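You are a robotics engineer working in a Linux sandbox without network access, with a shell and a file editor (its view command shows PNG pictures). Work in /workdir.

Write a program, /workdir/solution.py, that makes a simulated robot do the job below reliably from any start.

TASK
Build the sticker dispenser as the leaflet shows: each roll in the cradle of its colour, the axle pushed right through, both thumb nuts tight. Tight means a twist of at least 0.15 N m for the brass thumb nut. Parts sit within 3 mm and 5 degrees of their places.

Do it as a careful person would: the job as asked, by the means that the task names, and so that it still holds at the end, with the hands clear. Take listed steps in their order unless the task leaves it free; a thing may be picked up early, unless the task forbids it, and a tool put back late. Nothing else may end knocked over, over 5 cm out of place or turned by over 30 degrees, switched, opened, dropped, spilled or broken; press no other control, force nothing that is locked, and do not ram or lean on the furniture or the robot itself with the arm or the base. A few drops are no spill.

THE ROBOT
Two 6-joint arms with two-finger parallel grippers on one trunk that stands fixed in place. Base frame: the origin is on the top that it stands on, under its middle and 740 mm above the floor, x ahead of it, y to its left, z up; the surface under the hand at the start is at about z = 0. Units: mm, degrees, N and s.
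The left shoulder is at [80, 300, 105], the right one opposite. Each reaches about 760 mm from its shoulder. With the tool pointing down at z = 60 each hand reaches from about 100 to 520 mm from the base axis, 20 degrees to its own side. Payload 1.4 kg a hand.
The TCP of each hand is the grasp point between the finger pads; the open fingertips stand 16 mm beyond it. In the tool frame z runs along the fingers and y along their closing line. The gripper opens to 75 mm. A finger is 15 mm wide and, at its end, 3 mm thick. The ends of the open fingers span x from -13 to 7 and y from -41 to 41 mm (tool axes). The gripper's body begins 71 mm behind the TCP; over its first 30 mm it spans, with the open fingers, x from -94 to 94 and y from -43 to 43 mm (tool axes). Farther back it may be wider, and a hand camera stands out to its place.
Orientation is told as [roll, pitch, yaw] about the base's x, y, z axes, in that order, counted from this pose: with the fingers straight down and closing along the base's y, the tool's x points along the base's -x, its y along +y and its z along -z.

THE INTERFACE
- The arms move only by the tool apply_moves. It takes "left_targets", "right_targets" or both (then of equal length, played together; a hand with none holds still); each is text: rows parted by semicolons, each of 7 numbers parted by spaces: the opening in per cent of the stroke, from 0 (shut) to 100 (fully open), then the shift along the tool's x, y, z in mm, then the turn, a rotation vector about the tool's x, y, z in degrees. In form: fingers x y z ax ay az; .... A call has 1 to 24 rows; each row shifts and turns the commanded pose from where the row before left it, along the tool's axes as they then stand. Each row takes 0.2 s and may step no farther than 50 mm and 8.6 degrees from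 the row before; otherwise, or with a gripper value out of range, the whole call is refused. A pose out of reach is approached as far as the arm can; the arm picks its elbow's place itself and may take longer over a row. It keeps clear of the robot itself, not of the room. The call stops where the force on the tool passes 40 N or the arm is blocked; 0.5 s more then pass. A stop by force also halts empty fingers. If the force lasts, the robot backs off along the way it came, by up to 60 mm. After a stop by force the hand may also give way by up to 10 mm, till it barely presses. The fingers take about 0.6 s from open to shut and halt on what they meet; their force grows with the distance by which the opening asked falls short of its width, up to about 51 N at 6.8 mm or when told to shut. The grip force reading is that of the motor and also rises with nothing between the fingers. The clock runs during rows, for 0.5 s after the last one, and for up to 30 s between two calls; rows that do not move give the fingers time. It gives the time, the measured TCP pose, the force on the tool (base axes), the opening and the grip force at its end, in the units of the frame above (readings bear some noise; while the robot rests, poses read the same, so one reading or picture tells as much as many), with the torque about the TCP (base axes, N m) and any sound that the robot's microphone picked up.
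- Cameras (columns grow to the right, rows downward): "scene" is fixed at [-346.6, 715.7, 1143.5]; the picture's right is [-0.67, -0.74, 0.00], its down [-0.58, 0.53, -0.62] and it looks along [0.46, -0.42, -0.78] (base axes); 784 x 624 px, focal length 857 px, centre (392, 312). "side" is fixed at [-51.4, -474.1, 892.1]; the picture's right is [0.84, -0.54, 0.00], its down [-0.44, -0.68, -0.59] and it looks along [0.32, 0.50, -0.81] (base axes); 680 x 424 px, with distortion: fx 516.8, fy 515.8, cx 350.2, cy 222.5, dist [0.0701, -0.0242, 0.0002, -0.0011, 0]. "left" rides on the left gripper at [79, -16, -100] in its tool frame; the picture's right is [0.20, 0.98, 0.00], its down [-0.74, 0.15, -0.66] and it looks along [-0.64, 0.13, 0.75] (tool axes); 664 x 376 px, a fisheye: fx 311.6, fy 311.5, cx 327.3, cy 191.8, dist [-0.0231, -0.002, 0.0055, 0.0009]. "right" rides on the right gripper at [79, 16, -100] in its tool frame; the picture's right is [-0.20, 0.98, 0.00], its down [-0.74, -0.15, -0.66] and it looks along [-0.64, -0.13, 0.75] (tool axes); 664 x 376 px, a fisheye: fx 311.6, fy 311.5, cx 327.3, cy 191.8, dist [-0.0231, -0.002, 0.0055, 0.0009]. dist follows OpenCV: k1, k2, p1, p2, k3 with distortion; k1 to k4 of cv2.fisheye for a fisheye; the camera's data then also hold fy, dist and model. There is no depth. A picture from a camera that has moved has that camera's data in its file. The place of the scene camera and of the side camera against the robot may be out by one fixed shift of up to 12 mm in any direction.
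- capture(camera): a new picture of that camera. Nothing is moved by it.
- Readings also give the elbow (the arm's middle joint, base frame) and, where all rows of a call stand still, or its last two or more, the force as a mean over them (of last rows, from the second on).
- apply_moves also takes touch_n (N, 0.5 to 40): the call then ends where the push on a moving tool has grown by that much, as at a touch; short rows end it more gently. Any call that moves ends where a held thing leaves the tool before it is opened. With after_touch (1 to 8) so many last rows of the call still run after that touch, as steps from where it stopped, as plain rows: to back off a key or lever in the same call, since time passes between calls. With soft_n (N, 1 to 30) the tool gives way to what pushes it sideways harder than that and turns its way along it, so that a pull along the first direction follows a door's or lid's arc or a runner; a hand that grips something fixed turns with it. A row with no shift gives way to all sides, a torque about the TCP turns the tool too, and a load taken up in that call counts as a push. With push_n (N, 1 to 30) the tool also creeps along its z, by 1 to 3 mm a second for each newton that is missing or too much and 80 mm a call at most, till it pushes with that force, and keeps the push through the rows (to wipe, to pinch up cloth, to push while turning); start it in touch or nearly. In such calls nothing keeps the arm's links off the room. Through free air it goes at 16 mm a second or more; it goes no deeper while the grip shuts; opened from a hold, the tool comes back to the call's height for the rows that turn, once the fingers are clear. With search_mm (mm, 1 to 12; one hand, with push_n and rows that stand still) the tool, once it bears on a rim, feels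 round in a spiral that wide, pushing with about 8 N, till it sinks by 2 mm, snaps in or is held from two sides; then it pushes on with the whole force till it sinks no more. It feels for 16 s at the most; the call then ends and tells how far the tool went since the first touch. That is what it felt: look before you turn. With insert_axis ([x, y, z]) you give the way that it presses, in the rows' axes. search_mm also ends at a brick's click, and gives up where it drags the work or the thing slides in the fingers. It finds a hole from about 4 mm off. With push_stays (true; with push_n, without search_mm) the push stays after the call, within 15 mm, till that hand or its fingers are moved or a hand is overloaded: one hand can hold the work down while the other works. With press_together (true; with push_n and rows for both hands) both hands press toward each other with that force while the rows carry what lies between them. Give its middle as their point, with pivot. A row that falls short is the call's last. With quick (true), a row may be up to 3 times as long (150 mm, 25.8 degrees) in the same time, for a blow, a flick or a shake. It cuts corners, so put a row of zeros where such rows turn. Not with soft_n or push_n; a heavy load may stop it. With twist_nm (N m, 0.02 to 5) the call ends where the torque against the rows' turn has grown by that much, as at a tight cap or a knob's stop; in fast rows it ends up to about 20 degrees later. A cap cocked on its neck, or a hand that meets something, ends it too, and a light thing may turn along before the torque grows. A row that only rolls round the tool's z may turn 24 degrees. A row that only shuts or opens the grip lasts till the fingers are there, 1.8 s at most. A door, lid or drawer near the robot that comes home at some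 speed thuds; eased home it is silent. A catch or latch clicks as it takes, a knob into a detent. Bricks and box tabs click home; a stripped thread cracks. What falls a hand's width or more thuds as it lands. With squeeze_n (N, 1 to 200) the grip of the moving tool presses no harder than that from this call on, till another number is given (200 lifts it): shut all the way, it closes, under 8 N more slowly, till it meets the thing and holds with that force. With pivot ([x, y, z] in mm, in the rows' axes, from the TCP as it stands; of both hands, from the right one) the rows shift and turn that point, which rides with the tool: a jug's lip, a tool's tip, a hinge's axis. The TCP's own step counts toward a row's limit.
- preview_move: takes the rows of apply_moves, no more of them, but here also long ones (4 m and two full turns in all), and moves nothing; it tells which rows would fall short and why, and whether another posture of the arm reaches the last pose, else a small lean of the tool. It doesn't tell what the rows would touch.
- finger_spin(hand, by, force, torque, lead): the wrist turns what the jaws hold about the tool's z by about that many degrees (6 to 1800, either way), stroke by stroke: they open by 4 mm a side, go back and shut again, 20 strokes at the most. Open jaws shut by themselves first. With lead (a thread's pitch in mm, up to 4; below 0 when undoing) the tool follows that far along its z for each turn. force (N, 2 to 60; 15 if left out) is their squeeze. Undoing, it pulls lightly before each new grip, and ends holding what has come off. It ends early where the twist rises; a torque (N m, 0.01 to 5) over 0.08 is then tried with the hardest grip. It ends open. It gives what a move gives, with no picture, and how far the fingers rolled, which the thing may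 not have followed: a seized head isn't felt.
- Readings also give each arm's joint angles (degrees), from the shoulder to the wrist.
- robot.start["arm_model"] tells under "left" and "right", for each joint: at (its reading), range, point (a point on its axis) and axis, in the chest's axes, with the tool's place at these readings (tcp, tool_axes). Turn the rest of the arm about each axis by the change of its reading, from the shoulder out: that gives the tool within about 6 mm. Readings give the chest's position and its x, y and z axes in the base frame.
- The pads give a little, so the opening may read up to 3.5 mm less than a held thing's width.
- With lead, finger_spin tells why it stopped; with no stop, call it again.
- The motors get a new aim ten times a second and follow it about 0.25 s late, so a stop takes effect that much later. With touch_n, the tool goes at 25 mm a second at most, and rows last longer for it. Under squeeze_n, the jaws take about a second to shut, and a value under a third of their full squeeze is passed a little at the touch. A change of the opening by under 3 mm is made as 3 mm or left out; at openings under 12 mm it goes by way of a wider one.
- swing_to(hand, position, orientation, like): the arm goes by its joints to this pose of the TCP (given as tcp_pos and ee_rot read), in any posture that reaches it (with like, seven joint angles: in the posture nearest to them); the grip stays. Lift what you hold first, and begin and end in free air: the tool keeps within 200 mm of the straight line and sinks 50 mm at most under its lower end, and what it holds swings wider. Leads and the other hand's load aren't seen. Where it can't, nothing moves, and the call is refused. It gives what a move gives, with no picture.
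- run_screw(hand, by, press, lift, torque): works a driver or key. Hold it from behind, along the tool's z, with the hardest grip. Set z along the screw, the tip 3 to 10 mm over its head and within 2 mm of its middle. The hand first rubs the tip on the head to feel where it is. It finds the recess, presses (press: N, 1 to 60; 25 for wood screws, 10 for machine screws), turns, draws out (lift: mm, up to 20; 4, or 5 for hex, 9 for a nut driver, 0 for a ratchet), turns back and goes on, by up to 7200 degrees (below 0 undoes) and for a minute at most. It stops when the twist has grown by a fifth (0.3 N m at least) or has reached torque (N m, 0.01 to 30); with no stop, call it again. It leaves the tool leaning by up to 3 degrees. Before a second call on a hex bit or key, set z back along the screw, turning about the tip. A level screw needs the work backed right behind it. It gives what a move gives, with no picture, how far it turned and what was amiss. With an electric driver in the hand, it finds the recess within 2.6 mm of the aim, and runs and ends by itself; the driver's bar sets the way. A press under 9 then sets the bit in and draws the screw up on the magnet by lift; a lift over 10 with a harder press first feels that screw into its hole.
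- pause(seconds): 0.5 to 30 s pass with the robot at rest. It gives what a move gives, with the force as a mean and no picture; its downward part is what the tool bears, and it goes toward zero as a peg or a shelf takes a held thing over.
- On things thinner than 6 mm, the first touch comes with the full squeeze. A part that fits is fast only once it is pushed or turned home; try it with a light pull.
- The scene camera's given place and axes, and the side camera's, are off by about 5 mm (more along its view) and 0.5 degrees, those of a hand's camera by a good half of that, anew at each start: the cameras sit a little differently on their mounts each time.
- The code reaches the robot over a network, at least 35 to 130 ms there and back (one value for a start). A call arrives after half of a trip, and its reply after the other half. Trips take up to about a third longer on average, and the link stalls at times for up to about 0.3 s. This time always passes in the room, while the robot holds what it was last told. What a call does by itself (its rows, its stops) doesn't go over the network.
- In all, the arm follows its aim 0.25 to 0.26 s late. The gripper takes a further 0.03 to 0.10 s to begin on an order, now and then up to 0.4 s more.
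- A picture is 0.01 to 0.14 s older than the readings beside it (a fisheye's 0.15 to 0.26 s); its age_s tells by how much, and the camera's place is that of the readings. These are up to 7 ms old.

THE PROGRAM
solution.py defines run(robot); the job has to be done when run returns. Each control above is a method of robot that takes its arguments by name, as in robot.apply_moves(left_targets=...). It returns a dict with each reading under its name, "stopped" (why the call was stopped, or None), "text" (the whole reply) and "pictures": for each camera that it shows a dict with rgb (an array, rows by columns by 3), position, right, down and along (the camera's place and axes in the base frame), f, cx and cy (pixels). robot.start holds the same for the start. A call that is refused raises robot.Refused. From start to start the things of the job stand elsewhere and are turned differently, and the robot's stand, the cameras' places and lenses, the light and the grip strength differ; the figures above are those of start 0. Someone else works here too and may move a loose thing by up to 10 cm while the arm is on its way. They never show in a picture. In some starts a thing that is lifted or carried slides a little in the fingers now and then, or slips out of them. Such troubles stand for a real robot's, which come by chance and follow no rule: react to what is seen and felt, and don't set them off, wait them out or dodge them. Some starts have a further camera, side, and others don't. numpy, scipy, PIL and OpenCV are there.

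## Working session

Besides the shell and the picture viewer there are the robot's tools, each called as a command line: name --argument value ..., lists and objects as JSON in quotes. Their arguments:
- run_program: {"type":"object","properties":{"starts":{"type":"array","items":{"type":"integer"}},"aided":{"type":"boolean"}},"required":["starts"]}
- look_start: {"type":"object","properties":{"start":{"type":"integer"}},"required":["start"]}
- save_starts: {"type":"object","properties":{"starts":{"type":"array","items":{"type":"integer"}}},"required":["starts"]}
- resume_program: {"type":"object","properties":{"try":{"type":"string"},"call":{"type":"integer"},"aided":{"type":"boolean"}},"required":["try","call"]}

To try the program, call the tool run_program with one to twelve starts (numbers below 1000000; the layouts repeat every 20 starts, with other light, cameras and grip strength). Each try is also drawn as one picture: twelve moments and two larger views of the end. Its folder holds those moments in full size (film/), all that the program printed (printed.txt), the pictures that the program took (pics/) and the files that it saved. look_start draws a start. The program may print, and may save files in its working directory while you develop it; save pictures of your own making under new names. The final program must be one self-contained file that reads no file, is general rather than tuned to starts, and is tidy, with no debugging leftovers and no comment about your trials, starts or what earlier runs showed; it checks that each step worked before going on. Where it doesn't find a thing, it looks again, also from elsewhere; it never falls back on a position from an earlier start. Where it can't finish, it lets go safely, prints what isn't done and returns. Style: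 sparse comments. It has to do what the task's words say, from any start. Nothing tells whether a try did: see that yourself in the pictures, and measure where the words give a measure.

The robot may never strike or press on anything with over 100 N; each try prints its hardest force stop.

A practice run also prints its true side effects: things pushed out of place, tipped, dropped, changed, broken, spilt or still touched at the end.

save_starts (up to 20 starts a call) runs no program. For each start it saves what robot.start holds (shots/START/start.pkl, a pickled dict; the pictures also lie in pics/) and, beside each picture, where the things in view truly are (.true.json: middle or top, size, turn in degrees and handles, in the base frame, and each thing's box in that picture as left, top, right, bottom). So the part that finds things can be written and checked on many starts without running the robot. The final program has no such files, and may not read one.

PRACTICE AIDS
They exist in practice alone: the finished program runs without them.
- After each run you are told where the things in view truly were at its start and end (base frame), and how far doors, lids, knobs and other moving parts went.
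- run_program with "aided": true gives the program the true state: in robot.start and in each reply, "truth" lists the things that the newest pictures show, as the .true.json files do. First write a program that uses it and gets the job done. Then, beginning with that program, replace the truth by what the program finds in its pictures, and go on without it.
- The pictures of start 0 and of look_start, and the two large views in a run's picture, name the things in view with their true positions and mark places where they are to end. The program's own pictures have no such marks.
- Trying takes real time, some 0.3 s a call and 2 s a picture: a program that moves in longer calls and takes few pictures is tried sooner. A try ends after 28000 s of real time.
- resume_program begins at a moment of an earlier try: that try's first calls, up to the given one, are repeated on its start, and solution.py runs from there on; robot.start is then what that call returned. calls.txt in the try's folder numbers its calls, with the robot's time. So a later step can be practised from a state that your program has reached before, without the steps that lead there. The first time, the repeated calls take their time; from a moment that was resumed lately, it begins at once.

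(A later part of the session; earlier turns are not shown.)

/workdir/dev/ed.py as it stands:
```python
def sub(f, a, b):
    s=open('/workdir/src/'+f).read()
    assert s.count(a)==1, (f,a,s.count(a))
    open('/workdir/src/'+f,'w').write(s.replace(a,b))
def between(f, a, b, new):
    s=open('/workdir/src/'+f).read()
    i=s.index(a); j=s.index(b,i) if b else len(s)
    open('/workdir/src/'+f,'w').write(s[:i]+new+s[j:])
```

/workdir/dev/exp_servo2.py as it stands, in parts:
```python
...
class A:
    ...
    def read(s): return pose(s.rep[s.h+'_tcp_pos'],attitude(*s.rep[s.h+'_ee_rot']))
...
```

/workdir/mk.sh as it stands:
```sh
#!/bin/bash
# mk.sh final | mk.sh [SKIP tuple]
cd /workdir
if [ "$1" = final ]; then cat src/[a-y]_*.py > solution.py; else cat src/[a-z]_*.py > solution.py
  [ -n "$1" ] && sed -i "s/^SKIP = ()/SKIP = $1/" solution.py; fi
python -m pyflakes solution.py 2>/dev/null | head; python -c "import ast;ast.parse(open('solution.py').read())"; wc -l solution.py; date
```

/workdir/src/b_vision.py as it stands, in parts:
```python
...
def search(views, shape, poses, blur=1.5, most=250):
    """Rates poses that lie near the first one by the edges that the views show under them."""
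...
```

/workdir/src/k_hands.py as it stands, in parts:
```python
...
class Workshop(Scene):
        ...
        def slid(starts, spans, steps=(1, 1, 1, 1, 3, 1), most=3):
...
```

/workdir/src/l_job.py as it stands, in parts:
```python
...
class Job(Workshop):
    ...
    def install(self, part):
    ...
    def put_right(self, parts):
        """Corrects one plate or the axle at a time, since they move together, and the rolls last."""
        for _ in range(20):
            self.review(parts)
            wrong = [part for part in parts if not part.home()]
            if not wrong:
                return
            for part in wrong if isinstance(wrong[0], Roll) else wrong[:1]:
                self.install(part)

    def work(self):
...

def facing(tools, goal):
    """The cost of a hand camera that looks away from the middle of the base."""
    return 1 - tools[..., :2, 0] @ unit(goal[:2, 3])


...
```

resume_program --try "034_start160" --call 398

```text
start 160: the program ran to its end; ended at 1212 s after 287 calls; force stops 0; side effects: none; picture: runs/036_start160/film.png
truly, at the start (base frame, mm): divider plate middle [340.0, 490.0, 36.0], turned 0.0 degrees; divider plate middle [340.0, 451.0, 36.0], turned 0.0 degrees; divider plate middle [340.0, 412.0, 36.0], turned 0.0 degrees; divider plate middle [340.0, 373.0, 36.0], turned 0.0 degrees; divider plate middle [340.0, 334.0, 36.0], turned 0.0 degrees; divider plate middle [340.0, 295.0, 36.0], turned 0.0 degrees; divider plate middle [340.0, 256.0, 36.0], turned 0.0 degrees; purple sticker roll middle [425.0, -251.0, 40.0], turned 125.0 degrees; yellow sticker roll middle [265.0, -135.0, 40.0], turned -90.0 degrees; green sticker roll middle [404.0, -335.0, 40.0], turned -107.0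 degrees; blue sticker roll middle [373.0, -80.0, 40.0], turned -58.0 degrees; red sticker roll middle [215.0, -297.0, 40.0], turned 93.0 degrees; orange sticker roll middle [203.0, -204.0, 40.0], turned 23.0 degrees; steel axle middle [410.0, 80.0, 28.0], turned -90.0 degrees; peel bar middle [200.0, 375.0, 27.0], turned -90.0 degrees; brass thumb nut middle [147.0, -176.0, 18.0], turned -84.0 degrees
truly, at the end (base frame, mm): divider plate middle [281.0, 179.0, 46.0], turned 0.0 degrees; divider plate middle [281.0, 147.0, 46.0], turned 0.0 degrees; divider plate middle [281.0, 114.0, 46.0], turned 0.0 degrees; divider plate middle [280.0, 81.0, 46.0], turned 0.0 degrees; divider plate middle [280.0, 48.0, 46.0], turned 0.0 degrees; divider plate middle [280.0, 15.0, 46.0], turned 0.0 degrees; divider plate middle [280.0, -18.0, 46.0], turned 0.0 degrees; purple sticker roll middle [280.0, 165.0, 58.0], turned -90.0 degrees; yellow sticker roll middle [279.0, 131.0, 58.0], turned -90.0 degrees; green sticker roll middle [279.0, 97.0, 58.0], turned -90.0 degrees; blue sticker roll middle [280.0, 68.0, 58.0], turned 90.0 degrees; red sticker roll middle [280.0, 35.0, 58.0], turned -90.0 degrees; orange sticker roll middle [280.0, 2.0, 58.0], turned 89.0 degrees; steel axle middle [280.0, 80.0, 57.0], turned -91.0 degrees; peel bar middle [200.0, 375.0, 27.0], turned -90.0 degrees; brass thumb nut middle [147.0, -176.0, 18.0], turned -84.0 degrees
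```

```bash
cd /workdir && ./mk.sh >/dev/null; grep -vE "line err|opening|travel|gauge .* ok|REPLY|\] pic" runs/036_start160/printed.txt | cut -c1-170 | head -90
```

```text
  gauge axle FAILED 0.01/1 [ 0.  0.  0. -0. -0.  0.]
  study axle False 
  detect axle 0.42 [3] [ 251.7 -282.8    7.9] y [ 0.55  0.84 -0.03] z [0.02 0.02 1.  ] 6s
  study axle False 
  detect axle 0.37 [3, 6] [ 186.  -464.8    6.7] y [-0.08 -1.    0.  ] z [0.01 0.   1.  ] 11s
  study axle False 
  detect axle 0.59 [3, 6, 9] [ -67.8 -101.3   28.6] y [-0.95  0.3  -0.04] z [-0.04  0.02  1.  ] 15s
  study axle True [ -67.6  -100.38   33.66]
PLAN axle right cost 2.9 via [130.  -30.   27.5] w 19.6 z [-0.02  0.51 -0.86] [-0.17  0.17 -0.97] 2.5s
  refit axle ok 0.77 n95 [ -67.4 -100.3   33.6] off 51.5 mm 72.5 deg
    shake [ 0.4 -2.2  0.3 -0.3 -0.1 -0.2] -> [ 0.8 -0.8 -0.9 -0.1  0.1 -0.1]
  held axle 0.32/28 v1 UNSURE at [128.6 -34.5  -9.6  -0.9  -0.   -0.1] hold [109.    0.   27.1] chg [0. 0. 0.]
  watch True
  held axle 0.71/224 v2 sure at [129.2 -33.1  -7.4  -1.   -0.   -0.3] hold [110.7   0.3  25. ] chg [ 1.7 -2.1 -0.1]
    shake [-1.9 -2.3 -4.8 -1.   0.4  0. ] -> [-1.9 -3.  -4.2 -1.2  0.5  0.2]
    shake [-1.9 -3.  -4.2 -1.2  0.5  0.2] -> [-0.3 -1.1 -0.4 -0.4 -0.1 -0.1]
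  held axle 0.69/218 v2 sure at [130.1 -30.5 -13.3  -0.2  -0.   -0.1] hold [112.4   0.6  21.6] chg [ 1.6 -3.4  0.3]
  held axle 0.50/149 v2 sure at [129.9 -28.7 -27.8   0.4  -0.    0. ] hold [111.5   0.4  24.2] chg [-0.9  2.5 -0.5]
  refit axle ok 0.75 n93 [129.4 -27.4  28.5] off 137.4 mm 2.4 deg
PLAN axle right cost 5.3 final w 19.6 z [ 0.    0.54 -0.84] [ 0.    0.5  -0.87] 1.5s
  refit axle FAILED 0.30 n106
Trying again: the axle is not where it was.
  study axle True [129.9  -28.94  27.43]
PLAN axle right cost 7.7 final w 19.6 z [ 0.    0.67 -0.74] [ 0.    0.64 -0.77] 2.5s
  refit axle ok 0.30 n106 [130.  -29.1  27.4] off 137.6 mm 2.7 deg
  held axle 0.55/83 v1 sure at [  -2.  -235.1    9.6   -1.4    0.     0.5] hold [-87.    0.   82.8] chg [0.6 0.7 0.4]
  watch True
  held axle 0.66/265 v2 sure at [  -3.  -234.3   11.8    0.1    0.     0.8] hold [-89.2   0.7  81.3] chg [-2.1 -1.5 -1.5]
    shake [-1.1 -1.5 -2.7 -0.2  0.5  0.2] -> [-0.5 -2.2 -2.4 -0.9  0.2  0.1]
    shake [-0.5 -2.2 -2.4 -0.9  0.2  0.1] -> [-0.5 -0.9 -0.7 -0.3  0.2  0. ]
    shake [-0.5 -0.9 -0.7 -0.3  0.2  0. ] -> [ 0.4 -0.6 -0.7 -0.2 -0.2  0.1]
  held axle 0.68/271 v2 sure at [  -0.8 -232.8    0.1    0.1   -0.     0.7] hold [-89.6   1.7  80. ] chg [-0.5 -1.3 -0.3]
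    shake [ 0.6 -1.1 -0.2  0.1 -0.2  0.7] -> [-0.3 -1.  -0.1 -0.1  0.2 -0.1]
  held axle 0.69/273 v2 sure at [  -0.3 -233.2   -0.     0.     0.    -0. ] hold [-89.5   2.   79.4] chg [ 0.2 -0.6 -0.1]
  LOOSEN ('right', 0.016)
  held axle 0.63/23 v1 sure at [ -2.3 -14.4  -0.6  -0.5   0.    0.3] hold [-89.1   2.   80.1] chg [0.4 0.8 0.2]
  held axle 0.53/15 v1 UNSURE at [-2.2  0.1  0.1 -0.2  0.   0.2] hold [-89.1   2.   80.1] chg [0. 0. 0.]
  held axle 0.49/14 v1 UNSURE at [-2.2  0.2 -0.  -0.2  0.   0.2] hold [-89.1   2.   80.1] chg [0. 0. 0.]
  refit axle ok 0.62 n42 [-1.8  1.8 57.7] off 2.2 mm 0.0 deg
REVIEW wrong: ['plate 1', 'plate 2', 'plate 3', 'plate 5', 'plate 6', 'plate 7', 'blue roll', 'red roll', 'orange roll']
PINCH plate 1
    shake [ 0.4  2.1 -1.7  0.4  0.2  0.1] -> [0.6 1.7 0.7 0.1 0.3 0.2]
    shake [0.6 1.7 0.7 0.1 0.3 0.2] -> [-0.7 -0.2  0.3 -0.1 -0.  -0. ]
REVIEW wrong: ['plate 3', 'plate 5', 'axle', 'blue roll', 'red roll', 'orange roll']
PINCH plate 3
REVIEW wrong: ['plate 5', 'axle', 'blue roll', 'red roll', 'orange roll']
PINCH plate 5
REVIEW wrong: ['axle', 'blue roll', 'red roll', 'orange roll']
PLAN axle left cost 0.3 final w 19.6 z [ 0.17  0.   -0.98] [ 0.17  0.   -0.98] 0.8s
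  refit axle ok 0.71 n33 [ 0.9 -2.  56.6] off 2.9 mm 0.0 deg
  held axle 0.07/1 v1 UNSURE at [-0.2 -2.9 -1.3  0.3 -0.  -0.5] hold [112.1   0.    3.8] chg [0. 0. 0.]
  held axle 0.02/0 v1 UNSURE at [-0.6  3.2 -1.   0.3 -0.  -0.3] hold [112.1   0.    3.8] chg [0. 0. 0.]
  held axle 0.02/0 v1 UNSURE at [-0.5  3.2 -1.   0.3 -0.  -0.3] hold [112.1   0.    3.8] chg [0. 0. 0.]
  refit axle ok 0.58 n21 [-1.1  3.5 55.5] off 3.3 mm 0.0 deg
REVIEW wrong: ['plate 1', 'plate 7', 'blue roll', 'red roll', 'orange roll']
PINCH plate 1
  LOOSEN ('left', 0.016)
    shake [ 0.3  1.4 -1.3  0.2 -0.   0.3] -> [-1.   1.2 -0.   0.3  0.4  0.1]
    shake [-1.   1.2 -0.   0.3  0.4  0.1] -> [ 0.1  0.8  0.3 -0.  -0.   0.1]
REVIEW wrong: ['blue roll', 'red roll', 'orange roll']
PINCH blue roll
Trying again: no hand can set the blue roll straight.
PINCH blue roll
Trying again: no hand can set the blue roll straight.
PINCH blue roll
Trying again: no hand can set the blue roll straight.
PINCH blue roll
Trying again: no hand can set the blue roll straight.
PINCH blue roll
Trying again: no hand can set the blue roll straight.
PINCH blue roll
Trying again: no hand can set the blue roll straight.
PINCH blue roll
Trying again: no hand can set the blue roll straight.
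Stopped: the blue roll could not be put in its place.
Not done: blue roll, red roll, orange roll, peel bar, thumb nut 1, thumb nut 2.
END 1212
kit [274.89  87.13   0.  ]
real 507s cpu 120s pics 73
                                                                                                                                                                          
```

```bash
cd /workdir && grep -l "no hand can set" runs/03*/printed.txt; grep -h "REVIEW wrong" runs/03[234]*/printed.txt | grep roll | sort | uniq -c | sort -rn | head -30; grep -hE "gauge .* roll ok" runs/03[34]*/printed.txt | python -c "
import sys,re,numpy as np
v=[float(re.search(r'\[(.*)\]',l).group(1).split()[1]) for l in sys.stdin]
print(len(v), np.histogram(v,bins=np.arange(-5,6,1)))"
```

```text
runs/035_start160/printed.txt
runs/036_start160/printed.txt
     19 REVIEW wrong: ['orange roll']
     13 REVIEW wrong: ['axle', 'orange roll']
      7 REVIEW wrong: ['plate 1', 'orange roll']
      5 REVIEW wrong: ['green roll']
      4 REVIEW wrong: ['plate 7', 'axle', 'orange roll']
      3 REVIEW wrong: ['red roll']
      3 REVIEW wrong: ['plate 7', 'orange roll']
      3 REVIEW wrong: ['blue roll']
      3 REVIEW wrong: ['axle', 'blue roll', 'orange roll']
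      2 REVIEW wrong: ['yellow roll', 'blue roll']
      2 REVIEW wrong: ['plate 1', 'plate 7', 'purple roll', 'yellow roll', 'green roll', 'orange roll']
      2 REVIEW wrong: ['plate 1', 'plate 7', 'orange roll']
      2 REVIEW wrong: ['green roll', 'orange roll']
      2 REVIEW wrong: ['blue roll', 'orange roll']
      2 REVIEW wrong: ['axle', 'yellow roll', 'green roll', 'orange roll']
      1 REVIEW wrong: ['yellow roll', 'orange roll']
      1 REVIEW wrong: ['purple roll']
      1 REVIEW wrong: ['purple roll', 'yellow roll', 'green roll', 'orange roll']
      1 REVIEW wrong: ['purple roll', 'orange roll']
      1 REVIEW wrong: ['plate 7', 'green roll']
      1 REVIEW wrong: ['plate 6', 'plate 7', 'orange roll']
      1 REVIEW wrong: ['plate 6', 'plate 7', 'green roll', 'orange roll']
      1 REVIEW wrong: ['plate 6', 'orange roll']
      1 REVIEW wrong: ['plate 6', 'green roll']
      1 REVIEW wrong: ['plate 6', 'axle', 'orange roll']
      1 REVIEW wrong: ['plate 5', 'plate 6', 'plate 7', 'orange roll']
      1 REVIEW wrong: ['plate 5', 'plate 6', 'axle', 'orange roll']
      1 REVIEW wrong: ['plate 4', 'green roll']
      1 REVIEW wrong: ['plate 3', 'plate 7', 'axle', 'yellow roll', 'blue roll']
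      1 REVIEW wrong: ['plate 3', 'axle', 'orange roll']
1075 (array([  0,   1,   3,  16, 158, 317, 487,  70,  22,   1]), array([-5, -4, -3, -2, -1,  0,  1,  2,  3,  4,  5]))
```

```bash
cd /workdir && export OMP_NUM_THREADS=1 && python - <<'E'
exec(open('dev/ed.py').read())
sub('l_job.py', '''        """Corrects one plate or the axle at a time, since they move together, and the rolls last."""
''', '''        """Corrects one plate or the axle at a time, since they move together, and the rolls last.

        A roll that has slid leaves no room for a finger beside it, so it comes before the neighbour that it crowds.
        """
''')
sub('l_job.py', '''            for part in wrong if isinstance(wrong[0], Roll) else wrong[:1]:
                self.install(part)
''', '''            for part in sorted(wrong, key=crowding) if isinstance(wrong[0], Roll) else wrong[:1]:
                self.install(part)
''')
sub('l_job.py', '''def facing(tools, goal):''', '''def crowding(roll):
    """How far along the row the roll stands, counted the way it has slid."""
    return 0 if roll.T is None else roll.goal[1, 3] * np.sign((roll.T - roll.goal)[1, 3])


def facing(tools, goal):''')
E
grep -n "pic 7[0-9]" runs/036_start160/printed.txt; cat > dev/x_rolls.py <<'E'
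def experiment(job):
    job.put_right([*job.plates, job.axle, *job.rolls])
E
python dev/resume.py 036_start160 73 dev/x_rolls.py
```

```text
307:[1181] pic 70 left kit 0.64/498 [ 0.69  0.8  -0.11  0.   -0.17  0.02] 
311:[1190] pic 71 left kit 0.68/448 [-0.3  -0.35 -0.32 -0.04 -0.01 -0.05] 
316:[1202] pic 72 left kit 0.70/636 [-1.12 -1.37 -0.2   0.01 -0.01 -0.2 ] 
317:[1205] pic 73 left kit 0.68/575 [-0.57 -0.79  0.03  0.07  0.06 -0.12] 
try 036_start160 call 683 pic 73 t 1205.4 ['683 1205.5 s capture']
```

resume_program --try "036_start160" --call 683

```text
start 160: the program ran to its end; ended at 1277 s after 45 calls; force stops 0; side effects: none; picture: runs/037_start160/film.png
truly, at the start (base frame, mm): divider plate middle [340.0, 490.0, 36.0], turned 0.0 degrees; divider plate middle [340.0, 451.0, 36.0], turned 0.0 degrees; divider plate middle [340.0, 412.0, 36.0], turned 0.0 degrees; divider plate middle [340.0, 373.0, 36.0], turned 0.0 degrees; divider plate middle [340.0, 334.0, 36.0], turned 0.0 degrees; divider plate middle [340.0, 295.0, 36.0], turned 0.0 degrees; divider plate middle [340.0, 256.0, 36.0], turned 0.0 degrees; purple sticker roll middle [425.0, -251.0, 40.0], turned 125.0 degrees; yellow sticker roll middle [265.0, -135.0, 40.0], turned -90.0 degrees; green sticker roll middle [404.0, -335.0, 40.0], turned -107.0 degrees; blue sticker roll middle [373.0, -80.0, 40.0], turned -58.0 degrees; red sticker roll middle [215.0, -297.0, 40.0], turned 93.0 degrees; orange sticker roll middle [203.0, -204.0, 40.0], turned 23.0 degrees; steel axle middle [410.0, 80.0, 28.0], turned -90.0 degrees; peel bar middle [200.0, 375.0, 27.0], turned -90.0 degrees; brass thumb nut middle [147.0, -176.0, 18.0], turned -84.0 degrees
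truly, at the end (base frame, mm): divider plate middle [281.0, 179.0, 46.0], turned 0.0 degrees; divider plate middle [281.0, 147.0, 46.0], turned 0.0 degrees; divider plate middle [281.0, 114.0, 46.0], turned 0.0 degrees; divider plate middle [280.0, 81.0, 46.0], turned 0.0 degrees; divider plate middle [280.0, 48.0, 46.0], turned 0.0 degrees; divider plate middle [280.0, 15.0, 46.0], turned 0.0 degrees; divider plate middle [280.0, -18.0, 46.0], turned 0.0 degrees; purple sticker roll middle [280.0, 165.0, 58.0], turned -90.0 degrees; yellow sticker roll middle [279.0, 131.0, 58.0], turned -90.0 degrees; green sticker roll middle [279.0, 97.0, 58.0], turned -90.0 degrees; blue sticker roll middle [279.0, 65.0, 58.0], turned 90.0 degrees; red sticker roll middle [280.0, 32.0, 58.0], turned -90.0 degrees; orange sticker roll middle [280.0, -3.0, 58.0], turned 91.0 degrees; steel axle middle [280.0, 80.0, 57.0], turned -91.0 degrees; peel bar middle [200.0, 375.0, 27.0], turned -90.0 degrees; brass thumb nut middle [147.0, -176.0, 18.0], turned -84.0 degrees
```

```bash
cd /workdir && ./mk.sh && rm -rf v/src_bak_038 && cp -r src v/src_bak_038 && grep -c BOOT solution.py && tail -3 solution.py | cut -c1-100
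```

```text
2366 solution.py
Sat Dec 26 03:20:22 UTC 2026
8
        for r in LOG: r['rgb'] = cv2.imencode('.png', r['rgb'])[1]
        pickle.dump(LOG, open('log.pkl', 'wb')); pickle.dump(CALLS, open('calls.pkl', 'wb'))
        print(' ' * 3000)
```

run_program --starts '[140,146,138,139,141,142,143,144,145,147,149,150]'

```text
start 140: the program ran to its end; ended at 1411 s after 880 calls; force stops 0; side effects: none; picture: runs/038_start140/film.png
truly, at the start (base frame, mm): divider plate middle [340.0, 490.0, 36.0], turned 0.0 degrees; divider plate middle [340.0, 451.0, 36.0], turned 0.0 degrees; divider plate middle [340.0, 412.0, 36.0], turned 0.0 degrees; divider plate middle [340.0, 373.0, 36.0], turned 0.0 degrees; divider plate middle [340.0, 334.0, 36.0], turned 0.0 degrees; divider plate middle [340.0, 295.0, 36.0], turned 0.0 degrees; divider plate middle [340.0, 256.0, 36.0], turned 0.0 degrees; purple sticker roll middle [425.0, -251.0, 40.0], turned 125.0 degrees; yellow sticker roll middle [265.0, -135.0, 40.0], turned -90.0 degrees; green sticker roll middle [404.0, -335.0, 40.0], turned -107.0 degrees; blue sticker roll middle [373.0, -80.0, 40.0], turned -58.0 degrees; red sticker roll middle [215.0, -297.0, 40.0], turned 93.0 degrees; orange sticker roll middle [203.0, -204.0, 40.0], turned 23.0 degrees; steel axle middle [410.0, 80.0, 28.0], turned -90.0 degrees; peel bar middle [200.0, 375.0, 27.0], turned -90.0 degrees; brass thumb nut middle [147.0, -176.0, 18.0], turned -84.0 degrees
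truly, at the end (base frame, mm): divider plate middle [282.0, 182.0, 46.0], turned 1.0 degrees; divider plate middle [282.0, 149.0, 46.0], turned 1.0 degrees; divider plate middle [282.0, 116.0, 46.0], turned 1.0 degrees; divider plate middle [283.0, 83.0, 46.0], turned 1.0 degrees; divider plate middle [283.0, 50.0, 46.0], turned 1.0 degrees; divider plate middle [284.0, 17.0, 46.0], turned 1.0 degrees; divider plate middle [284.0, -16.0, 46.0], turned 1.0 degrees; purple sticker roll middle [281.0, 166.0, 58.0], turned -90.0 degrees; yellow sticker roll middle [282.0, 133.0, 58.0], turned -89.0 degrees; green sticker roll middle [282.0, 100.0, 58.0], turned -89.0 degrees; blue sticker roll middle [283.0, 67.0, 58.0], turned -89.0 degrees; red sticker roll middle [283.0, 35.0, 58.0], turned -89.0 degrees; orange sticker roll middle [284.0, 0.0, 58.0], turned 91.0 degrees; steel axle middle [283.0, 83.0, 57.0], turned -89.0 degrees; peel bar middle [222.0, 84.0, 41.0], turned 91.0 degrees; brass thumb nut middle [220.0, 197.0, 49.0], turned 152.0 degrees

start 146: the program ran to its end; ended at 1379 s after 780 calls; force stops 0; side effects: none; picture: runs/038_start146/film.png
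truly, at the start (base frame, mm): divider plate middle [390.0, 390.0, 36.0], turned 0.0 degrees; divider plate middle [390.0, 351.0, 36.0], turned 0.0 degrees; divider plate middle [390.0, 312.0, 36.0], turned 0.0 degrees; divider plate middle [390.0, 273.0, 36.0], turned 0.0 degrees; divider plate middle [390.0, 234.0, 36.0], turned 0.0 degrees; divider plate middle [390.0, 195.0, 36.0], turned 0.0 degrees; divider plate middle [390.0, 156.0, 36.0], turned 0.0 degrees; purple sticker roll middle [461.0, -348.0, 40.0], turned 33.0 degrees; yellow sticker roll middle [315.0, -235.0, 40.0], turned -90.0 degrees; green sticker roll middle [437.0, -435.0, 40.0], turned -146.0 degrees; blue sticker roll middle [481.0, -231.0, 40.0], turned 104.0 degrees; red sticker roll middle [311.0, -435.0, 40.0], turned -138.0 degrees; orange sticker roll middle [296.0, -365.0, 40.0], turned 80.0 degrees; steel axle middle [460.0, -20.0, 28.0], turned -90.0 degrees; peel bar middle [250.0, 275.0, 27.0], turned -90.0 degrees; brass thumb nut middle [246.0, -281.0, 18.0], turned 36.0 degrees
truly, at the end (base frame, mm): divider plate middle [330.0, 79.0, 46.0], turned 0.0 degrees; divider plate middle [329.0, 46.0, 46.0], turned 0.0 degrees; divider plate middle [329.0, 13.0, 46.0], turned 0.0 degrees; divider plate middle [329.0, -20.0, 46.0], turned 0.0 degrees; divider plate middle [329.0, -53.0, 46.0], turned 0.0 degrees; divider plate middle [329.0, -86.0, 46.0], turned 0.0 degrees; divider plate middle [328.0, -119.0, 46.0], turned 0.0 degrees; purple sticker roll middle [329.0, 64.0, 58.0], turned 90.0 degrees; yellow sticker roll middle [329.0, 30.0, 58.0], turned -90.0 degrees; green sticker roll middle [330.0, -3.0, 58.0], turned -90.0 degrees; blue sticker roll middle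 [328.0, -36.0, 58.0], turned -90.0 degrees; red sticker roll middle [329.0, -69.0, 58.0], turned -90.0 degrees; orange sticker roll middle [329.0, -104.0, 58.0], turned -90.0 degrees; steel axle middle [330.0, -20.0, 57.0], turned -90.0 degrees; peel bar middle [267.0, -19.0, 40.0], turned -90.0 degrees; brass thumb nut middle [268.0, 94.0, 49.0], turned 108.0 degrees

start 138: the program ran to its end; ended at 1350 s after 778 calls; force stops 0; side effects: none; picture: runs/038_start138/film.png
truly, at the start (base frame, mm): divider plate middle [390.0, 390.0, 36.0], turned 0.0 degrees; divider plate middle [390.0, 351.0, 36.0], turned 0.0 degrees; divider plate middle [390.0, 312.0, 36.0], turned 0.0 degrees; divider plate middle [390.0, 273.0, 36.0], turned 0.0 degrees; divider plate middle [390.0, 234.0, 36.0], turned 0.0 degrees; divider plate middle [390.0, 195.0, 36.0], turned 0.0 degrees; divider plate middle [390.0, 156.0, 36.0], turned 0.0 degrees; purple sticker roll middle [473.0, -319.0, 40.0], turned -149.0 degrees; yellow sticker roll middle [361.0, -240.0, 40.0], turned -14.0 degrees; green sticker roll middle [437.0, -379.0, 40.0], turned -57.0 degrees; blue sticker roll middle [426.0, -208.0, 40.0], turned -52.0 degrees; red sticker roll middle [257.0, -385.0, 40.0], turned -106.0 degrees; orange sticker roll middle [322.0, -349.0, 40.0], turned -177.0 degrees; steel axle middle [460.0, -20.0, 28.0], turned -90.0 degrees; peel bar middle [250.0, 275.0, 27.0], turned -90.0 degrees; brass thumb nut middle [230.0, -280.0, 18.0], turned -90.0 degrees
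truly, at the end (base frame, mm): divider plate middle [330.0, 80.0, 46.0], turned -1.0 degrees; divider plate middle [329.0, 46.0, 46.0], turned 0.0 degrees; divider plate middle [329.0, 13.0, 46.0], turned 0.0 degrees; divider plate middle [329.0, -20.0, 46.0], turned -1.0 degrees; divider plate middle [328.0, -53.0, 46.0], turned -1.0 degrees; divider plate middle [328.0, -86.0, 46.0], turned 0.0 degrees; divider plate middle [328.0, -119.0, 46.0], turned -1.0 degrees; purple sticker roll middle [330.0, 64.0, 58.0], turned -91.0 degrees; yellow sticker roll middle [329.0, 31.0, 58.0], turned 90.0 degrees; green sticker roll middle [329.0, -2.0, 58.0], turned 90.0 degrees; blue sticker roll middle [329.0, -35.0, 58.0], turned 90.0 degrees; red sticker roll middle [329.0, -68.0, 58.0], turned -90.0 degrees; orange sticker roll middle [328.0, -104.0, 58.0], turned -90.0 degrees; steel axle middle [329.0, -20.0, 57.0], turned -91.0 degrees; peel bar middle [267.0, -19.0, 40.0], turned -90.0 degrees; brass thumb nut middle [268.0, 95.0, 49.0], turned -82.0 degrees

start 139: the program ran to its end; ended at 1474 s after 823 calls; force stops 0; side effects: none; picture: runs/038_start139/film.png
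truly, at the start (base frame, mm): divider plate middle [390.0, 490.0, 36.0], turned 0.0 degrees; divider plate middle [390.0, 451.0, 36.0], turned 0.0 degrees; divider plate middle [390.0, 412.0, 36.0], turned 0.0 degrees; divider plate middle [390.0, 373.0, 36.0], turned 0.0 degrees; divider plate middle [390.0, 334.0, 36.0], turned 0.0 degrees; divider plate middle [390.0, 295.0, 36.0], turned 0.0 degrees; divider plate middle [390.0, 256.0, 36.0], turned 0.0 degrees; purple sticker roll middle [392.0, -254.0, 40.0], turned 119.0 degrees; yellow sticker roll middle [315.0, -99.0, 40.0], turned 166.0 degrees; green sticker roll middle [481.0, -313.0, 40.0], turned -45.0 degrees; blue sticker roll middle [465.0, -111.0, 40.0], turned -162.0 degrees; red sticker roll middle [301.0, -347.0, 40.0], turned 63.0 degrees; orange sticker roll middle [315.0, -220.0, 40.0], turned -90.0 degrees; steel axle middle [460.0, 80.0, 28.0], turned -90.0 degrees; peel bar middle [250.0, 375.0, 27.0], turned -90.0 degrees; brass thumb nut middle [230.0, -180.0, 18.0], turned -90.0 degrees
truly, at the end (base frame, mm): divider plate middle [330.0, 179.0, 46.0], turned 0.0 degrees; divider plate middle [330.0, 147.0, 46.0], turned 0.0 degrees; divider plate middle [330.0, 114.0, 46.0], turned 0.0 degrees; divider plate middle [330.0, 81.0, 46.0], turned 0.0 degrees; divider plate middle [330.0, 48.0, 46.0], turned 0.0 degrees; divider plate middle [330.0, 15.0, 46.0], turned 0.0 degrees; divider plate middle [330.0, -19.0, 46.0], turned 0.0 degrees; purple sticker roll middle [330.0, 164.0, 58.0], turned -91.0 degrees; yellow sticker roll middle [329.0, 130.0, 58.0], turned 90.0 degrees; green sticker roll middle [329.0, 96.0, 58.0], turned 89.0 degrees; blue sticker roll middle [330.0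, 65.0, 58.0], turned -90.0 degrees; red sticker roll middle [331.0, 31.0, 58.0], turned 90.0 degrees; orange sticker roll middle [329.0, -1.0, 58.0], turned -90.0 degrees; steel axle middle [331.0, 80.0, 57.0], turned -90.0 degrees; peel bar middle [267.0, 81.0, 40.0], turned 90.0 degrees; brass thumb nut middle [268.0, -33.0, 49.0], turned -130.0 degrees

start 141: the program ran to its end; ended at 1688 s after 957 calls; force stops 0; side effects: none; picture: runs/038_start141/film.png
truly, at the start (base frame, mm): divider plate middle [390.0, 490.0, 36.0], turned 0.0 degrees; divider plate middle [390.0, 451.0, 36.0], turned 0.0 degrees; divider plate middle [390.0, 412.0, 36.0], turned 0.0 degrees; divider plate middle [390.0, 373.0, 36.0], turned 0.0 degrees; divider plate middle [390.0, 334.0, 36.0], turned 0.0 degrees; divider plate middle [390.0, 295.0, 36.0], turned 0.0 degrees; divider plate middle [390.0, 256.0, 36.0], turned 0.0 degrees; purple sticker roll middle [482.0, -213.0, 40.0], turned -4.0 degrees; yellow sticker roll middle [315.0, -135.0, 40.0], turned -90.0 degrees; green sticker roll middle [474.0, -317.0, 40.0], turned -177.0 degrees; blue sticker roll middle [366.0, -76.0, 40.0], turned 85.0 degrees; red sticker roll middle [315.0, -305.0, 40.0], turned -90.0 degrees; orange sticker roll middle [322.0, -250.0, 40.0], turned -122.0 degrees; steel axle middle [460.0, 80.0, 28.0], turned -90.0 degrees; peel bar middle [250.0, 375.0, 27.0], turned -90.0 degrees; brass thumb nut middle [230.0, -180.0, 18.0], turned -90.0 degrees
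truly, at the end (base frame, mm): divider plate middle [331.0, 179.0, 46.0], turned 0.0 degrees; divider plate middle [330.0, 147.0, 46.0], turned 0.0 degrees; divider plate middle [330.0, 113.0, 46.0], turned 0.0 degrees; divider plate middle [330.0, 80.0, 46.0], turned 0.0 degrees; divider plate middle [330.0, 47.0, 46.0], turned 0.0 degrees; divider plate middle [329.0, 14.0, 46.0], turned 0.0 degrees; divider plate middle [329.0, -18.0, 46.0], turned 0.0 degrees; purple sticker roll middle [330.0, 163.0, 58.0], turned 90.0 degrees; yellow sticker roll middle [330.0, 131.0, 58.0], turned -90.0 degrees; green sticker roll middle [329.0, 97.0, 58.0], turned -90.0 degrees; blue sticker roll middle [330.0, 65.0, 58.0], turned 90.0 degrees; red sticker roll middle [329.0, 33.0, 58.0], turned -90.0 degrees; orange sticker roll middle [329.0, -2.0, 58.0], turned -90.0 degrees; steel axle middle [330.0, 80.0, 57.0], turned -91.0 degrees; peel bar middle [268.0, 81.0, 40.0], turned 90.0 degrees; brass thumb nut middle [268.0, 195.0, 49.0], turned 116.0 degrees

start 142: the program ran to its end; ended at 1673 s after 968 calls; force stops 0; side effects: none; picture: runs/038_start142/film.png
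truly, at the start (base frame, mm): divider plate middle [390.0, 440.0, 36.0], turned 0.0 degrees; divider plate middle [390.0, 401.0, 36.0], turned 0.0 degrees; divider plate middle [390.0, 362.0, 36.0], turned 0.0 degrees; divider plate middle [390.0, 323.0, 36.0], turned 0.0 degrees; divider plate middle [390.0, 284.0, 36.0], turned 0.0 degrees; divider plate middle [390.0, 245.0, 36.0], turned 0.0 degrees; divider plate middle [390.0, 206.0, 36.0], turned 0.0 degrees; purple sticker roll middle [412.0, -309.0, 40.0], turned 112.0 degrees; yellow sticker roll middle [332.0, -156.0, 40.0], turned -176.0 degrees; green sticker roll middle [425.0, -355.0, 40.0], turned -90.0 degrees; blue sticker roll middle [380.0, -171.0, 40.0], turned 178.0 degrees; red sticker roll middle [352.0, -401.0, 40.0], turned 64.0 degrees; orange sticker roll middle [347.0, -295.0, 40.0], turned -25.0 degrees; steel axle middle [460.0, 30.0, 28.0], turned -90.0 degrees; peel bar middle [250.0, 325.0, 27.0], turned -90.0 degrees; brass thumb nut middle [230.0, -230.0, 18.0], turned -90.0 degrees
truly, at the end (base frame, mm): divider plate middle [330.0, 129.0, 46.0], turned 0.0 degrees; divider plate middle [330.0, 96.0, 46.0], turned 0.0 degrees; divider plate middle [329.0, 63.0, 46.0], turned 0.0 degrees; divider plate middle [329.0, 30.0, 46.0], turned 0.0 degrees; divider plate middle [329.0, -3.0, 46.0], turned 0.0 degrees; divider plate middle [329.0, -36.0, 46.0], turned 0.0 degrees; divider plate middle [329.0, -69.0, 46.0], turned 0.0 degrees; purple sticker roll middle [330.0, 114.0, 58.0], turned -90.0 degrees; yellow sticker roll middle [330.0, 79.0, 58.0], turned -90.0 degrees; green sticker roll middle [329.0, 46.0, 58.0], turned -90.0 degrees; blue sticker roll middle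 [329.0, 14.0, 58.0], turned -90.0 degrees; red sticker roll middle [330.0, -17.0, 58.0], turned 89.0 degrees; orange sticker roll middle [329.0, -52.0, 58.0], turned 90.0 degrees; steel axle middle [329.0, 30.0, 57.0], turned -91.0 degrees; peel bar middle [267.0, 31.0, 40.0], turned 90.0 degrees; brass thumb nut middle [268.0, 144.0, 49.0], turned -27.0 degrees

start 143: the program ran to its end; ended at 1477 s after 883 calls; force stops 0; side effects: none; picture: runs/038_start143/film.png
truly, at the start (base frame, mm): divider plate middle [340.0, 490.0, 36.0], turned 0.0 degrees; divider plate middle [340.0, 451.0, 36.0], turned 0.0 degrees; divider plate middle [340.0, 412.0, 36.0], turned 0.0 degrees; divider plate middle [340.0, 373.0, 36.0], turned 0.0 degrees; divider plate middle [340.0, 334.0, 36.0], turned 0.0 degrees; divider plate middle [340.0, 295.0, 36.0], turned 0.0 degrees; divider plate middle [340.0, 256.0, 36.0], turned 0.0 degrees; purple sticker roll middle [388.0, -273.0, 40.0], turned -4.0 degrees; yellow sticker roll middle [260.0, -101.0, 40.0], turned 8.0 degrees; green sticker roll middle [398.0, -336.0, 40.0], turned 113.0 degrees; blue sticker roll middle [413.0, -122.0, 40.0], turned -153.0 degrees; red sticker roll middle [308.0, -319.0, 40.0], turned -7.0 degrees; orange sticker roll middle [265.0, -220.0, 40.0], turned -90.0 degrees; steel axle middle [410.0, 80.0, 28.0], turned -90.0 degrees; peel bar middle [200.0, 375.0, 27.0], turned -90.0 degrees; brass thumb nut middle [129.0, -175.0, 11.0], turned -118.0 degrees
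truly, at the end (base frame, mm): divider plate middle [280.0, 179.0, 46.0], turned 0.0 degrees; divider plate middle [280.0, 146.0, 46.0], turned 0.0 degrees; divider plate middle [280.0, 113.0, 46.0], turned 0.0 degrees; divider plate middle [280.0, 80.0, 46.0], turned 0.0 degrees; divider plate middle [280.0, 47.0, 46.0], turned 0.0 degrees; divider plate middle [280.0, 14.0, 46.0], turned 0.0 degrees; divider plate middle [280.0, -19.0, 46.0], turned 0.0 degrees; purple sticker roll middle [279.0, 164.0, 58.0], turned 90.0 degrees; yellow sticker roll middle [281.0, 131.0, 58.0], turned -90.0 degrees; green sticker roll middle [279.0, 97.0, 58.0], turned -89.0 degrees; blue sticker roll middle [281.0, 65.0, 58.0], turned -90.0 degrees; red sticker roll middle [279.0, 32.0, 58.0], turned 90.0 degrees; orange sticker roll middle [279.0, 0.0, 58.0], turned -90.0 degrees; steel axle middle [279.0, 79.0, 57.0], turned -90.0 degrees; peel bar middle [218.0, 81.0, 40.0], turned 90.0 degrees; brass thumb nut middle [218.0, -33.0, 49.0], turned 31.0 degrees

start 144: the program ran to its end; ended at 1512 s after 842 calls; force stops 0; side effects: none; picture: runs/038_start144/film.png
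truly, at the start (base frame, mm): divider plate middle [390.0, 540.0, 36.0], turned 0.0 degrees; divider plate middle [390.0, 501.0, 36.0], turned 0.0 degrees; divider plate middle [390.0, 462.0, 36.0], turned 0.0 degrees; divider plate middle [390.0, 423.0, 36.0], turned 0.0 degrees; divider plate middle [390.0, 384.0, 36.0], turned 0.0 degrees; divider plate middle [390.0, 345.0, 36.0], turned 0.0 degrees; divider plate middle [390.0, 306.0, 36.0], turned 0.0 degrees; purple sticker roll middle [474.0, -168.0, 40.0], turned -89.0 degrees; yellow sticker roll middle [315.0, -85.0, 40.0], turned -90.0 degrees; green sticker roll middle [435.0, -288.0, 40.0], turned 98.0 degrees; blue sticker roll middle [412.0, -48.0, 40.0], turned 115.0 degrees; red sticker roll middle [356.0, -264.0, 40.0], turned -167.0 degrees; orange sticker roll middle [315.0, -170.0, 40.0], turned -90.0 degrees; steel axle middle [460.0, 130.0, 28.0], turned -90.0 degrees; peel bar middle [250.0, 425.0, 27.0], turned -90.0 degrees; brass thumb nut middle [176.0, -127.0, 6.0], turned 29.0 degrees
truly, at the end (base frame, mm): divider plate middle [330.0, 229.0, 46.0], turned 0.0 degrees; divider plate middle [330.0, 196.0, 46.0], turned 0.0 degrees; divider plate middle [330.0, 163.0, 46.0], turned 0.0 degrees; divider plate middle [330.0, 130.0, 46.0], turned 0.0 degrees; divider plate middle [329.0, 97.0, 46.0], turned 0.0 degrees; divider plate middle [329.0, 64.0, 46.0], turned 0.0 degrees; divider plate middle [330.0, 31.0, 46.0], turned 0.0 degrees; purple sticker roll middle [330.0, 212.0, 58.0], turned -90.0 degrees; yellow sticker roll middle [330.0, 181.0, 58.0], turned -90.0 degrees; green sticker roll middle [331.0, 147.0, 58.0], turned -90.0 degrees; blue sticker roll middle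 [331.0, 113.0, 58.0], turned 90.0 degrees; red sticker roll middle [329.0, 83.0, 58.0], turned -90.0 degrees; orange sticker roll middle [330.0, 50.0, 58.0], turned -92.0 degrees; steel axle middle [329.0, 129.0, 57.0], turned -90.0 degrees; peel bar middle [267.0, 131.0, 40.0], turned 90.0 degrees; brass thumb nut middle [268.0, 16.0, 49.0], turned 87.0 degrees

start 145: the program ran to its end; ended at 1567 s after 915 calls; force stops 0; side effects: none; picture: runs/038_start145/film.png
truly, at the start (base frame, mm): divider plate middle [390.0, 540.0, 36.0], turned 0.0 degrees; divider plate middle [390.0, 501.0, 36.0], turned 0.0 degrees; divider plate middle [390.0, 462.0, 36.0], turned 0.0 degrees; divider plate middle [390.0, 423.0, 36.0], turned 0.0 degrees; divider plate middle [390.0, 384.0, 36.0], turned 0.0 degrees; divider plate middle [390.0, 345.0, 36.0], turned 0.0 degrees; divider plate middle [390.0, 306.0, 36.0], turned 0.0 degrees; purple sticker roll middle [431.0, -205.0, 40.0], turned 71.0 degrees; yellow sticker roll middle [315.0, -85.0, 40.0], turned -90.0 degrees; green sticker roll middle [391.0, -293.0, 40.0], turned 123.0 degrees; blue sticker roll middle [437.0, -56.0, 40.0], turned -24.0 degrees; red sticker roll middle [270.0, -284.0, 40.0], turned -17.0 degrees; orange sticker roll middle [325.0, -225.0, 40.0], turned -1.0 degrees; steel axle middle [460.0, 130.0, 28.0], turned -90.0 degrees; peel bar middle [250.0, 425.0, 27.0], turned -90.0 degrees; brass thumb nut middle [230.0, -130.0, 18.0], turned -90.0 degrees
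truly, at the end (base frame, mm): divider plate middle [330.0, 229.0, 46.0], turned 0.0 degrees; divider plate middle [330.0, 196.0, 46.0], turned 0.0 degrees; divider plate middle [330.0, 163.0, 46.0], turned 0.0 degrees; divider plate middle [330.0, 130.0, 46.0], turned 0.0 degrees; divider plate middle [329.0, 97.0, 46.0], turned 0.0 degrees; divider plate middle [329.0, 65.0, 46.0], turned 0.0 degrees; divider plate middle [329.0, 31.0, 46.0], turned 0.0 degrees; purple sticker roll middle [330.0, 214.0, 58.0], turned 90.0 degrees; yellow sticker roll middle [329.0, 181.0, 58.0], turned -90.0 degrees; green sticker roll middle [330.0, 146.0, 58.0], turned -93.0 degrees; blue sticker roll middle [329.0, 115.0, 58.0], turned -90.0 degrees; red sticker roll middle [329.0, 81.0, 58.0], turned 90.0 degrees; orange sticker roll middle [329.0, 50.0, 58.0], turned 90.0 degrees; steel axle middle [330.0, 129.0, 57.0], turned -90.0 degrees; peel bar middle [267.0, 132.0, 40.0], turned 90.0 degrees; brass thumb nut middle [268.0, 245.0, 49.0], turned -6.0 degrees

start 147: the program ran to its end; ended at 1421 s after 816 calls; force stops 0; side effects: none; picture: runs/038_start147/film.png
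truly, at the start (base frame, mm): divider plate middle [390.0, 440.0, 36.0], turned 0.0 degrees; divider plate middle [390.0, 401.0, 36.0], turned 0.0 degrees; divider plate middle [390.0, 362.0, 36.0], turned 0.0 degrees; divider plate middle [390.0, 323.0, 36.0], turned 0.0 degrees; divider plate middle [390.0, 284.0, 36.0], turned 0.0 degrees; divider plate middle [390.0, 245.0, 36.0], turned 0.0 degrees; divider plate middle [390.0, 206.0, 36.0], turned 0.0 degrees; purple sticker roll middle [461.0, -246.0, 40.0], turned 71.0 degrees; yellow sticker roll middle [313.0, -163.0, 40.0], turned -2.0 degrees; green sticker roll middle [403.0, -382.0, 40.0], turned 101.0 degrees; blue sticker roll middle [475.0, -155.0, 40.0], turned 79.0 degrees; red sticker roll middle [312.0, -380.0, 40.0], turned 47.0 degrees; orange sticker roll middle [271.0, -300.0, 40.0], turned -29.0 degrees; steel axle middle [460.0, 30.0, 28.0], turned -90.0 degrees; peel bar middle [250.0, 325.0, 27.0], turned -90.0 degrees; brass thumb nut middle [230.0, -230.0, 18.0], turned -90.0 degrees
truly, at the end (base frame, mm): divider plate middle [330.0, 129.0, 46.0], turned 0.0 degrees; divider plate middle [330.0, 96.0, 46.0], turned 0.0 degrees; divider plate middle [329.0, 63.0, 46.0], turned 0.0 degrees; divider plate middle [329.0, 30.0, 46.0], turned 0.0 degrees; divider plate middle [329.0, -3.0, 46.0], turned -1.0 degrees; divider plate middle [328.0, -36.0, 46.0], turned 0.0 degrees; divider plate middle [328.0, -69.0, 46.0], turned 0.0 degrees; purple sticker roll middle [329.0, 114.0, 58.0], turned 90.0 degrees; yellow sticker roll middle [330.0, 82.0, 58.0], turned 90.0 degrees; green sticker roll middle [329.0, 47.0, 58.0], turned -90.0 degrees; blue sticker roll middle [330.0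, 14.0, 58.0], turned 90.0 degrees; red sticker roll middle [329.0, -19.0, 58.0], turned 90.0 degrees; orange sticker roll middle [329.0, -53.0, 58.0], turned 90.0 degrees; steel axle middle [328.0, 29.0, 57.0], turned -91.0 degrees; peel bar middle [266.0, 31.0, 40.0], turned 90.0 degrees; brass thumb nut middle [266.0, -83.0, 49.0], turned -56.0 degrees

start 149: the program ran to its end; ended at 1813 s after 1005 calls; force stops 0; side effects: none; picture: runs/038_start149/film.png
truly, at the start (base frame, mm): divider plate middle [390.0, 440.0, 36.0], turned 0.0 degrees; divider plate middle [390.0, 401.0, 36.0], turned 0.0 degrees; divider plate middle [390.0, 362.0, 36.0], turned 0.0 degrees; divider plate middle [390.0, 323.0, 36.0], turned 0.0 degrees; divider plate middle [390.0, 284.0, 36.0], turned 0.0 degrees; divider plate middle [390.0, 245.0, 36.0], turned 0.0 degrees; divider plate middle [390.0, 206.0, 36.0], turned 0.0 degrees; purple sticker roll middle [552.0, -290.0, 28.0], turned 73.0 degrees; yellow sticker roll middle [314.0, -145.0, 40.0], turned 119.0 degrees; green sticker roll middle [398.0, -386.0, 40.0], turned -101.0 degrees; blue sticker roll middle [480.0, -182.0, 40.0], turned 23.0 degrees; red sticker roll middle [352.0, -328.0, 40.0], turned -79.0 degrees; orange sticker roll middle [315.0, -270.0, 40.0], turned -90.0 degrees; steel axle middle [460.0, 30.0, 28.0], turned -90.0 degrees; peel bar middle [250.0, 325.0, 27.0], turned -90.0 degrees; brass thumb nut middle [230.0, -230.0, 18.0], turned -90.0 degrees
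truly, at the end (base frame, mm): divider plate middle [331.0, 129.0, 46.0], turned 0.0 degrees; divider plate middle [331.0, 96.0, 46.0], turned 0.0 degrees; divider plate middle [330.0, 63.0, 46.0], turned 0.0 degrees; divider plate middle [330.0, 30.0, 46.0], turned 0.0 degrees; divider plate middle [329.0, -3.0, 46.0], turned 0.0 degrees; divider plate middle [329.0, -36.0, 46.0], turned 0.0 degrees; divider plate middle [329.0, -69.0, 46.0], turned 0.0 degrees; purple sticker roll middle [331.0, 115.0, 58.0], turned 90.0 degrees; yellow sticker roll middle [329.0, 80.0, 58.0], turned 89.0 degrees; green sticker roll middle [329.0, 47.0, 58.0], turned -91.0 degrees; blue sticker roll middle [329.0, 14.0, 58.0], turned 89.0 degrees; red sticker roll middle [329.0, -20.0, 58.0], turned 90.0 degrees; orange sticker roll middle [329.0, -53.0, 58.0], turned -90.0 degrees; steel axle middle [329.0, 30.0, 57.0], turned -91.0 degrees; peel bar middle [267.0, 31.0, 40.0], turned 90.0 degrees; brass thumb nut middle [268.0, 145.0, 49.0], turned -52.0 degrees

start 150: the program ran to its end; ended at 1861 s after 1080 calls; force stops 0; side effects: none; picture: runs/038_start150/film.png
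truly, at the start (base frame, mm): divider plate middle [390.0, 440.0, 36.0], turned 0.0 degrees; divider plate middle [390.0, 401.0, 36.0], turned 0.0 degrees; divider plate middle [390.0, 362.0, 36.0], turned 0.0 degrees; divider plate middle [390.0, 323.0, 36.0], turned 0.0 degrees; divider plate middle [390.0, 284.0, 36.0], turned 0.0 degrees; divider plate middle [390.0, 245.0, 36.0], turned 0.0 degrees; divider plate middle [390.0, 206.0, 36.0], turned 0.0 degrees; purple sticker roll middle [398.0, -313.0, 40.0], turned -72.0 degrees; yellow sticker roll middle [301.0, -148.0, 40.0], turned -79.0 degrees; green sticker roll middle [479.0, -334.0, 40.0], turned 60.0 degrees; blue sticker roll middle [442.0, -160.0, 40.0], turned 93.0 degrees; red sticker roll middle [332.0, -389.0, 40.0], turned 14.0 degrees; orange sticker roll middle [315.0, -270.0, 40.0], turned -90.0 degrees; steel axle middle [460.0, 30.0, 28.0], turned -90.0 degrees; peel bar middle [250.0, 325.0, 27.0], turned -90.0 degrees; brass thumb nut middle [230.0, -230.0, 18.0], turned -90.0 degrees
truly, at the end (base frame, mm): divider plate middle [329.0, 129.0, 46.0], turned 0.0 degrees; divider plate middle [329.0, 96.0, 46.0], turned 0.0 degrees; divider plate middle [329.0, 63.0, 46.0], turned 0.0 degrees; divider plate middle [329.0, 30.0, 46.0], turned 0.0 degrees; divider plate middle [329.0, -3.0, 46.0], turned 0.0 degrees; divider plate middle [329.0, -36.0, 46.0], turned 0.0 degrees; divider plate middle [328.0, -69.0, 46.0], turned 0.0 degrees; purple sticker roll middle [329.0, 114.0, 58.0], turned 89.0 degrees; yellow sticker roll middle [330.0, 81.0, 58.0], turned -90.0 degrees; green sticker roll middle [329.0, 48.0, 58.0], turned 90.0 degrees; blue sticker roll middle [328.0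, 14.0, 58.0], turned 90.0 degrees; red sticker roll middle [330.0, -20.0, 58.0], turned 90.0 degrees; orange sticker roll middle [329.0, -53.0, 58.0], turned -90.0 degrees; steel axle middle [328.0, 30.0, 57.0], turned -90.0 degrees; peel bar middle [266.0, 30.0, 40.0], turned 90.0 degrees; brass thumb nut middle [267.0, -83.0, 49.0], turned -84.0 degrees
```

```bash
cd /workdir && for d in runs/038_start*; do echo "== $d"; grep -E "Trying again|Stopped|built|Not done|BASE SLID|Traceback" $d/printed.txt | cut -c1-140; grep STRAIN $d/printed.txt | awk '{printf "%s:%s ", $2, $8} END {print ""}'; done
```

```text
== runs/038_start138
  BASE SLID (array([1.4 , 0.04, 0.  , 0.  , 0.  , 0.28]),)
The dispenser is built.
left:0.34 left:0.21 left:0.25 right:0.37 right:0.32 
== runs/038_start139
The dispenser is built.
left:0.33 left:0.31 left:0.29 left:0.19 left:0.39 
== runs/038_start140
Trying again: the thumb nut 2 slid down its stud, so it has to be turned over.
Trying again: the right arm halted: stopped in row 2 (right hand): the held thing left the tool; the commanded pose is now the measured one.
Trying again: the thumb nut 2 slid down its stud, so it has to be turned over.
Trying again: the thumb nut 2 does not sit down.
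Trying again: the thumb nut 2 slid down its stud, so it has to be turned over.
Trying again: the right arm halted: stopped in row 2 (right hand): the held thing left the tool; the commanded pose is now the measured one.
Trying again: the thumb nut 2 slid down its stud, so it has to be turned over.
Stopped: the thumb nut 2 could not be put in its place.
Not done: thumb nut 2.
left:0.28 left:0.32 
== runs/038_start141
The dispenser is built.
left:0.32 left:0.20 left:0.27 left:0.35 left:0.42 
== runs/038_start142
The dispenser is built.
left:0.28 left:0.18 left:0.24 right:0.32 right:0.36 
== runs/038_start143
The dispenser is built.
left:0.32 left:0.33 left:0.27 left:0.36 
== runs/038_start144
Trying again: the green roll slipped out.
The dispenser is built.
left:0.36 left:0.33 left:0.32 left:0.35 
== runs/038_start145
Trying again: the thumb nut 2 is not where it was.
Trying again: the right arm halted: out of reach.
The dispenser is built.
left:0.34 left:0.28 left:0.32 left:0.28 
== runs/038_start146
The dispenser is built.
left:0.28 left:0.29 right:0.27 right:0.32 
== runs/038_start147
  BASE SLID (array([ 2.74,  1.87,  0.  ,  0.  ,  0.  , -0.27]),)
  BASE SLID (array([-1.9 , -2.06,  0.  ,  0.  ,  0.  ,  0.71]),)
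The dispenser is built.
left:0.31 left:0.31 right:0.27 right:0.29 
== runs/038_start149
The dispenser is built.
left:0.36 left:0.38 right:0.36 right:0.39 
== runs/038_start150
The dispenser is built.
left:0.35 left:0.34 right:0.21 right:0.27 right:0.39 
```

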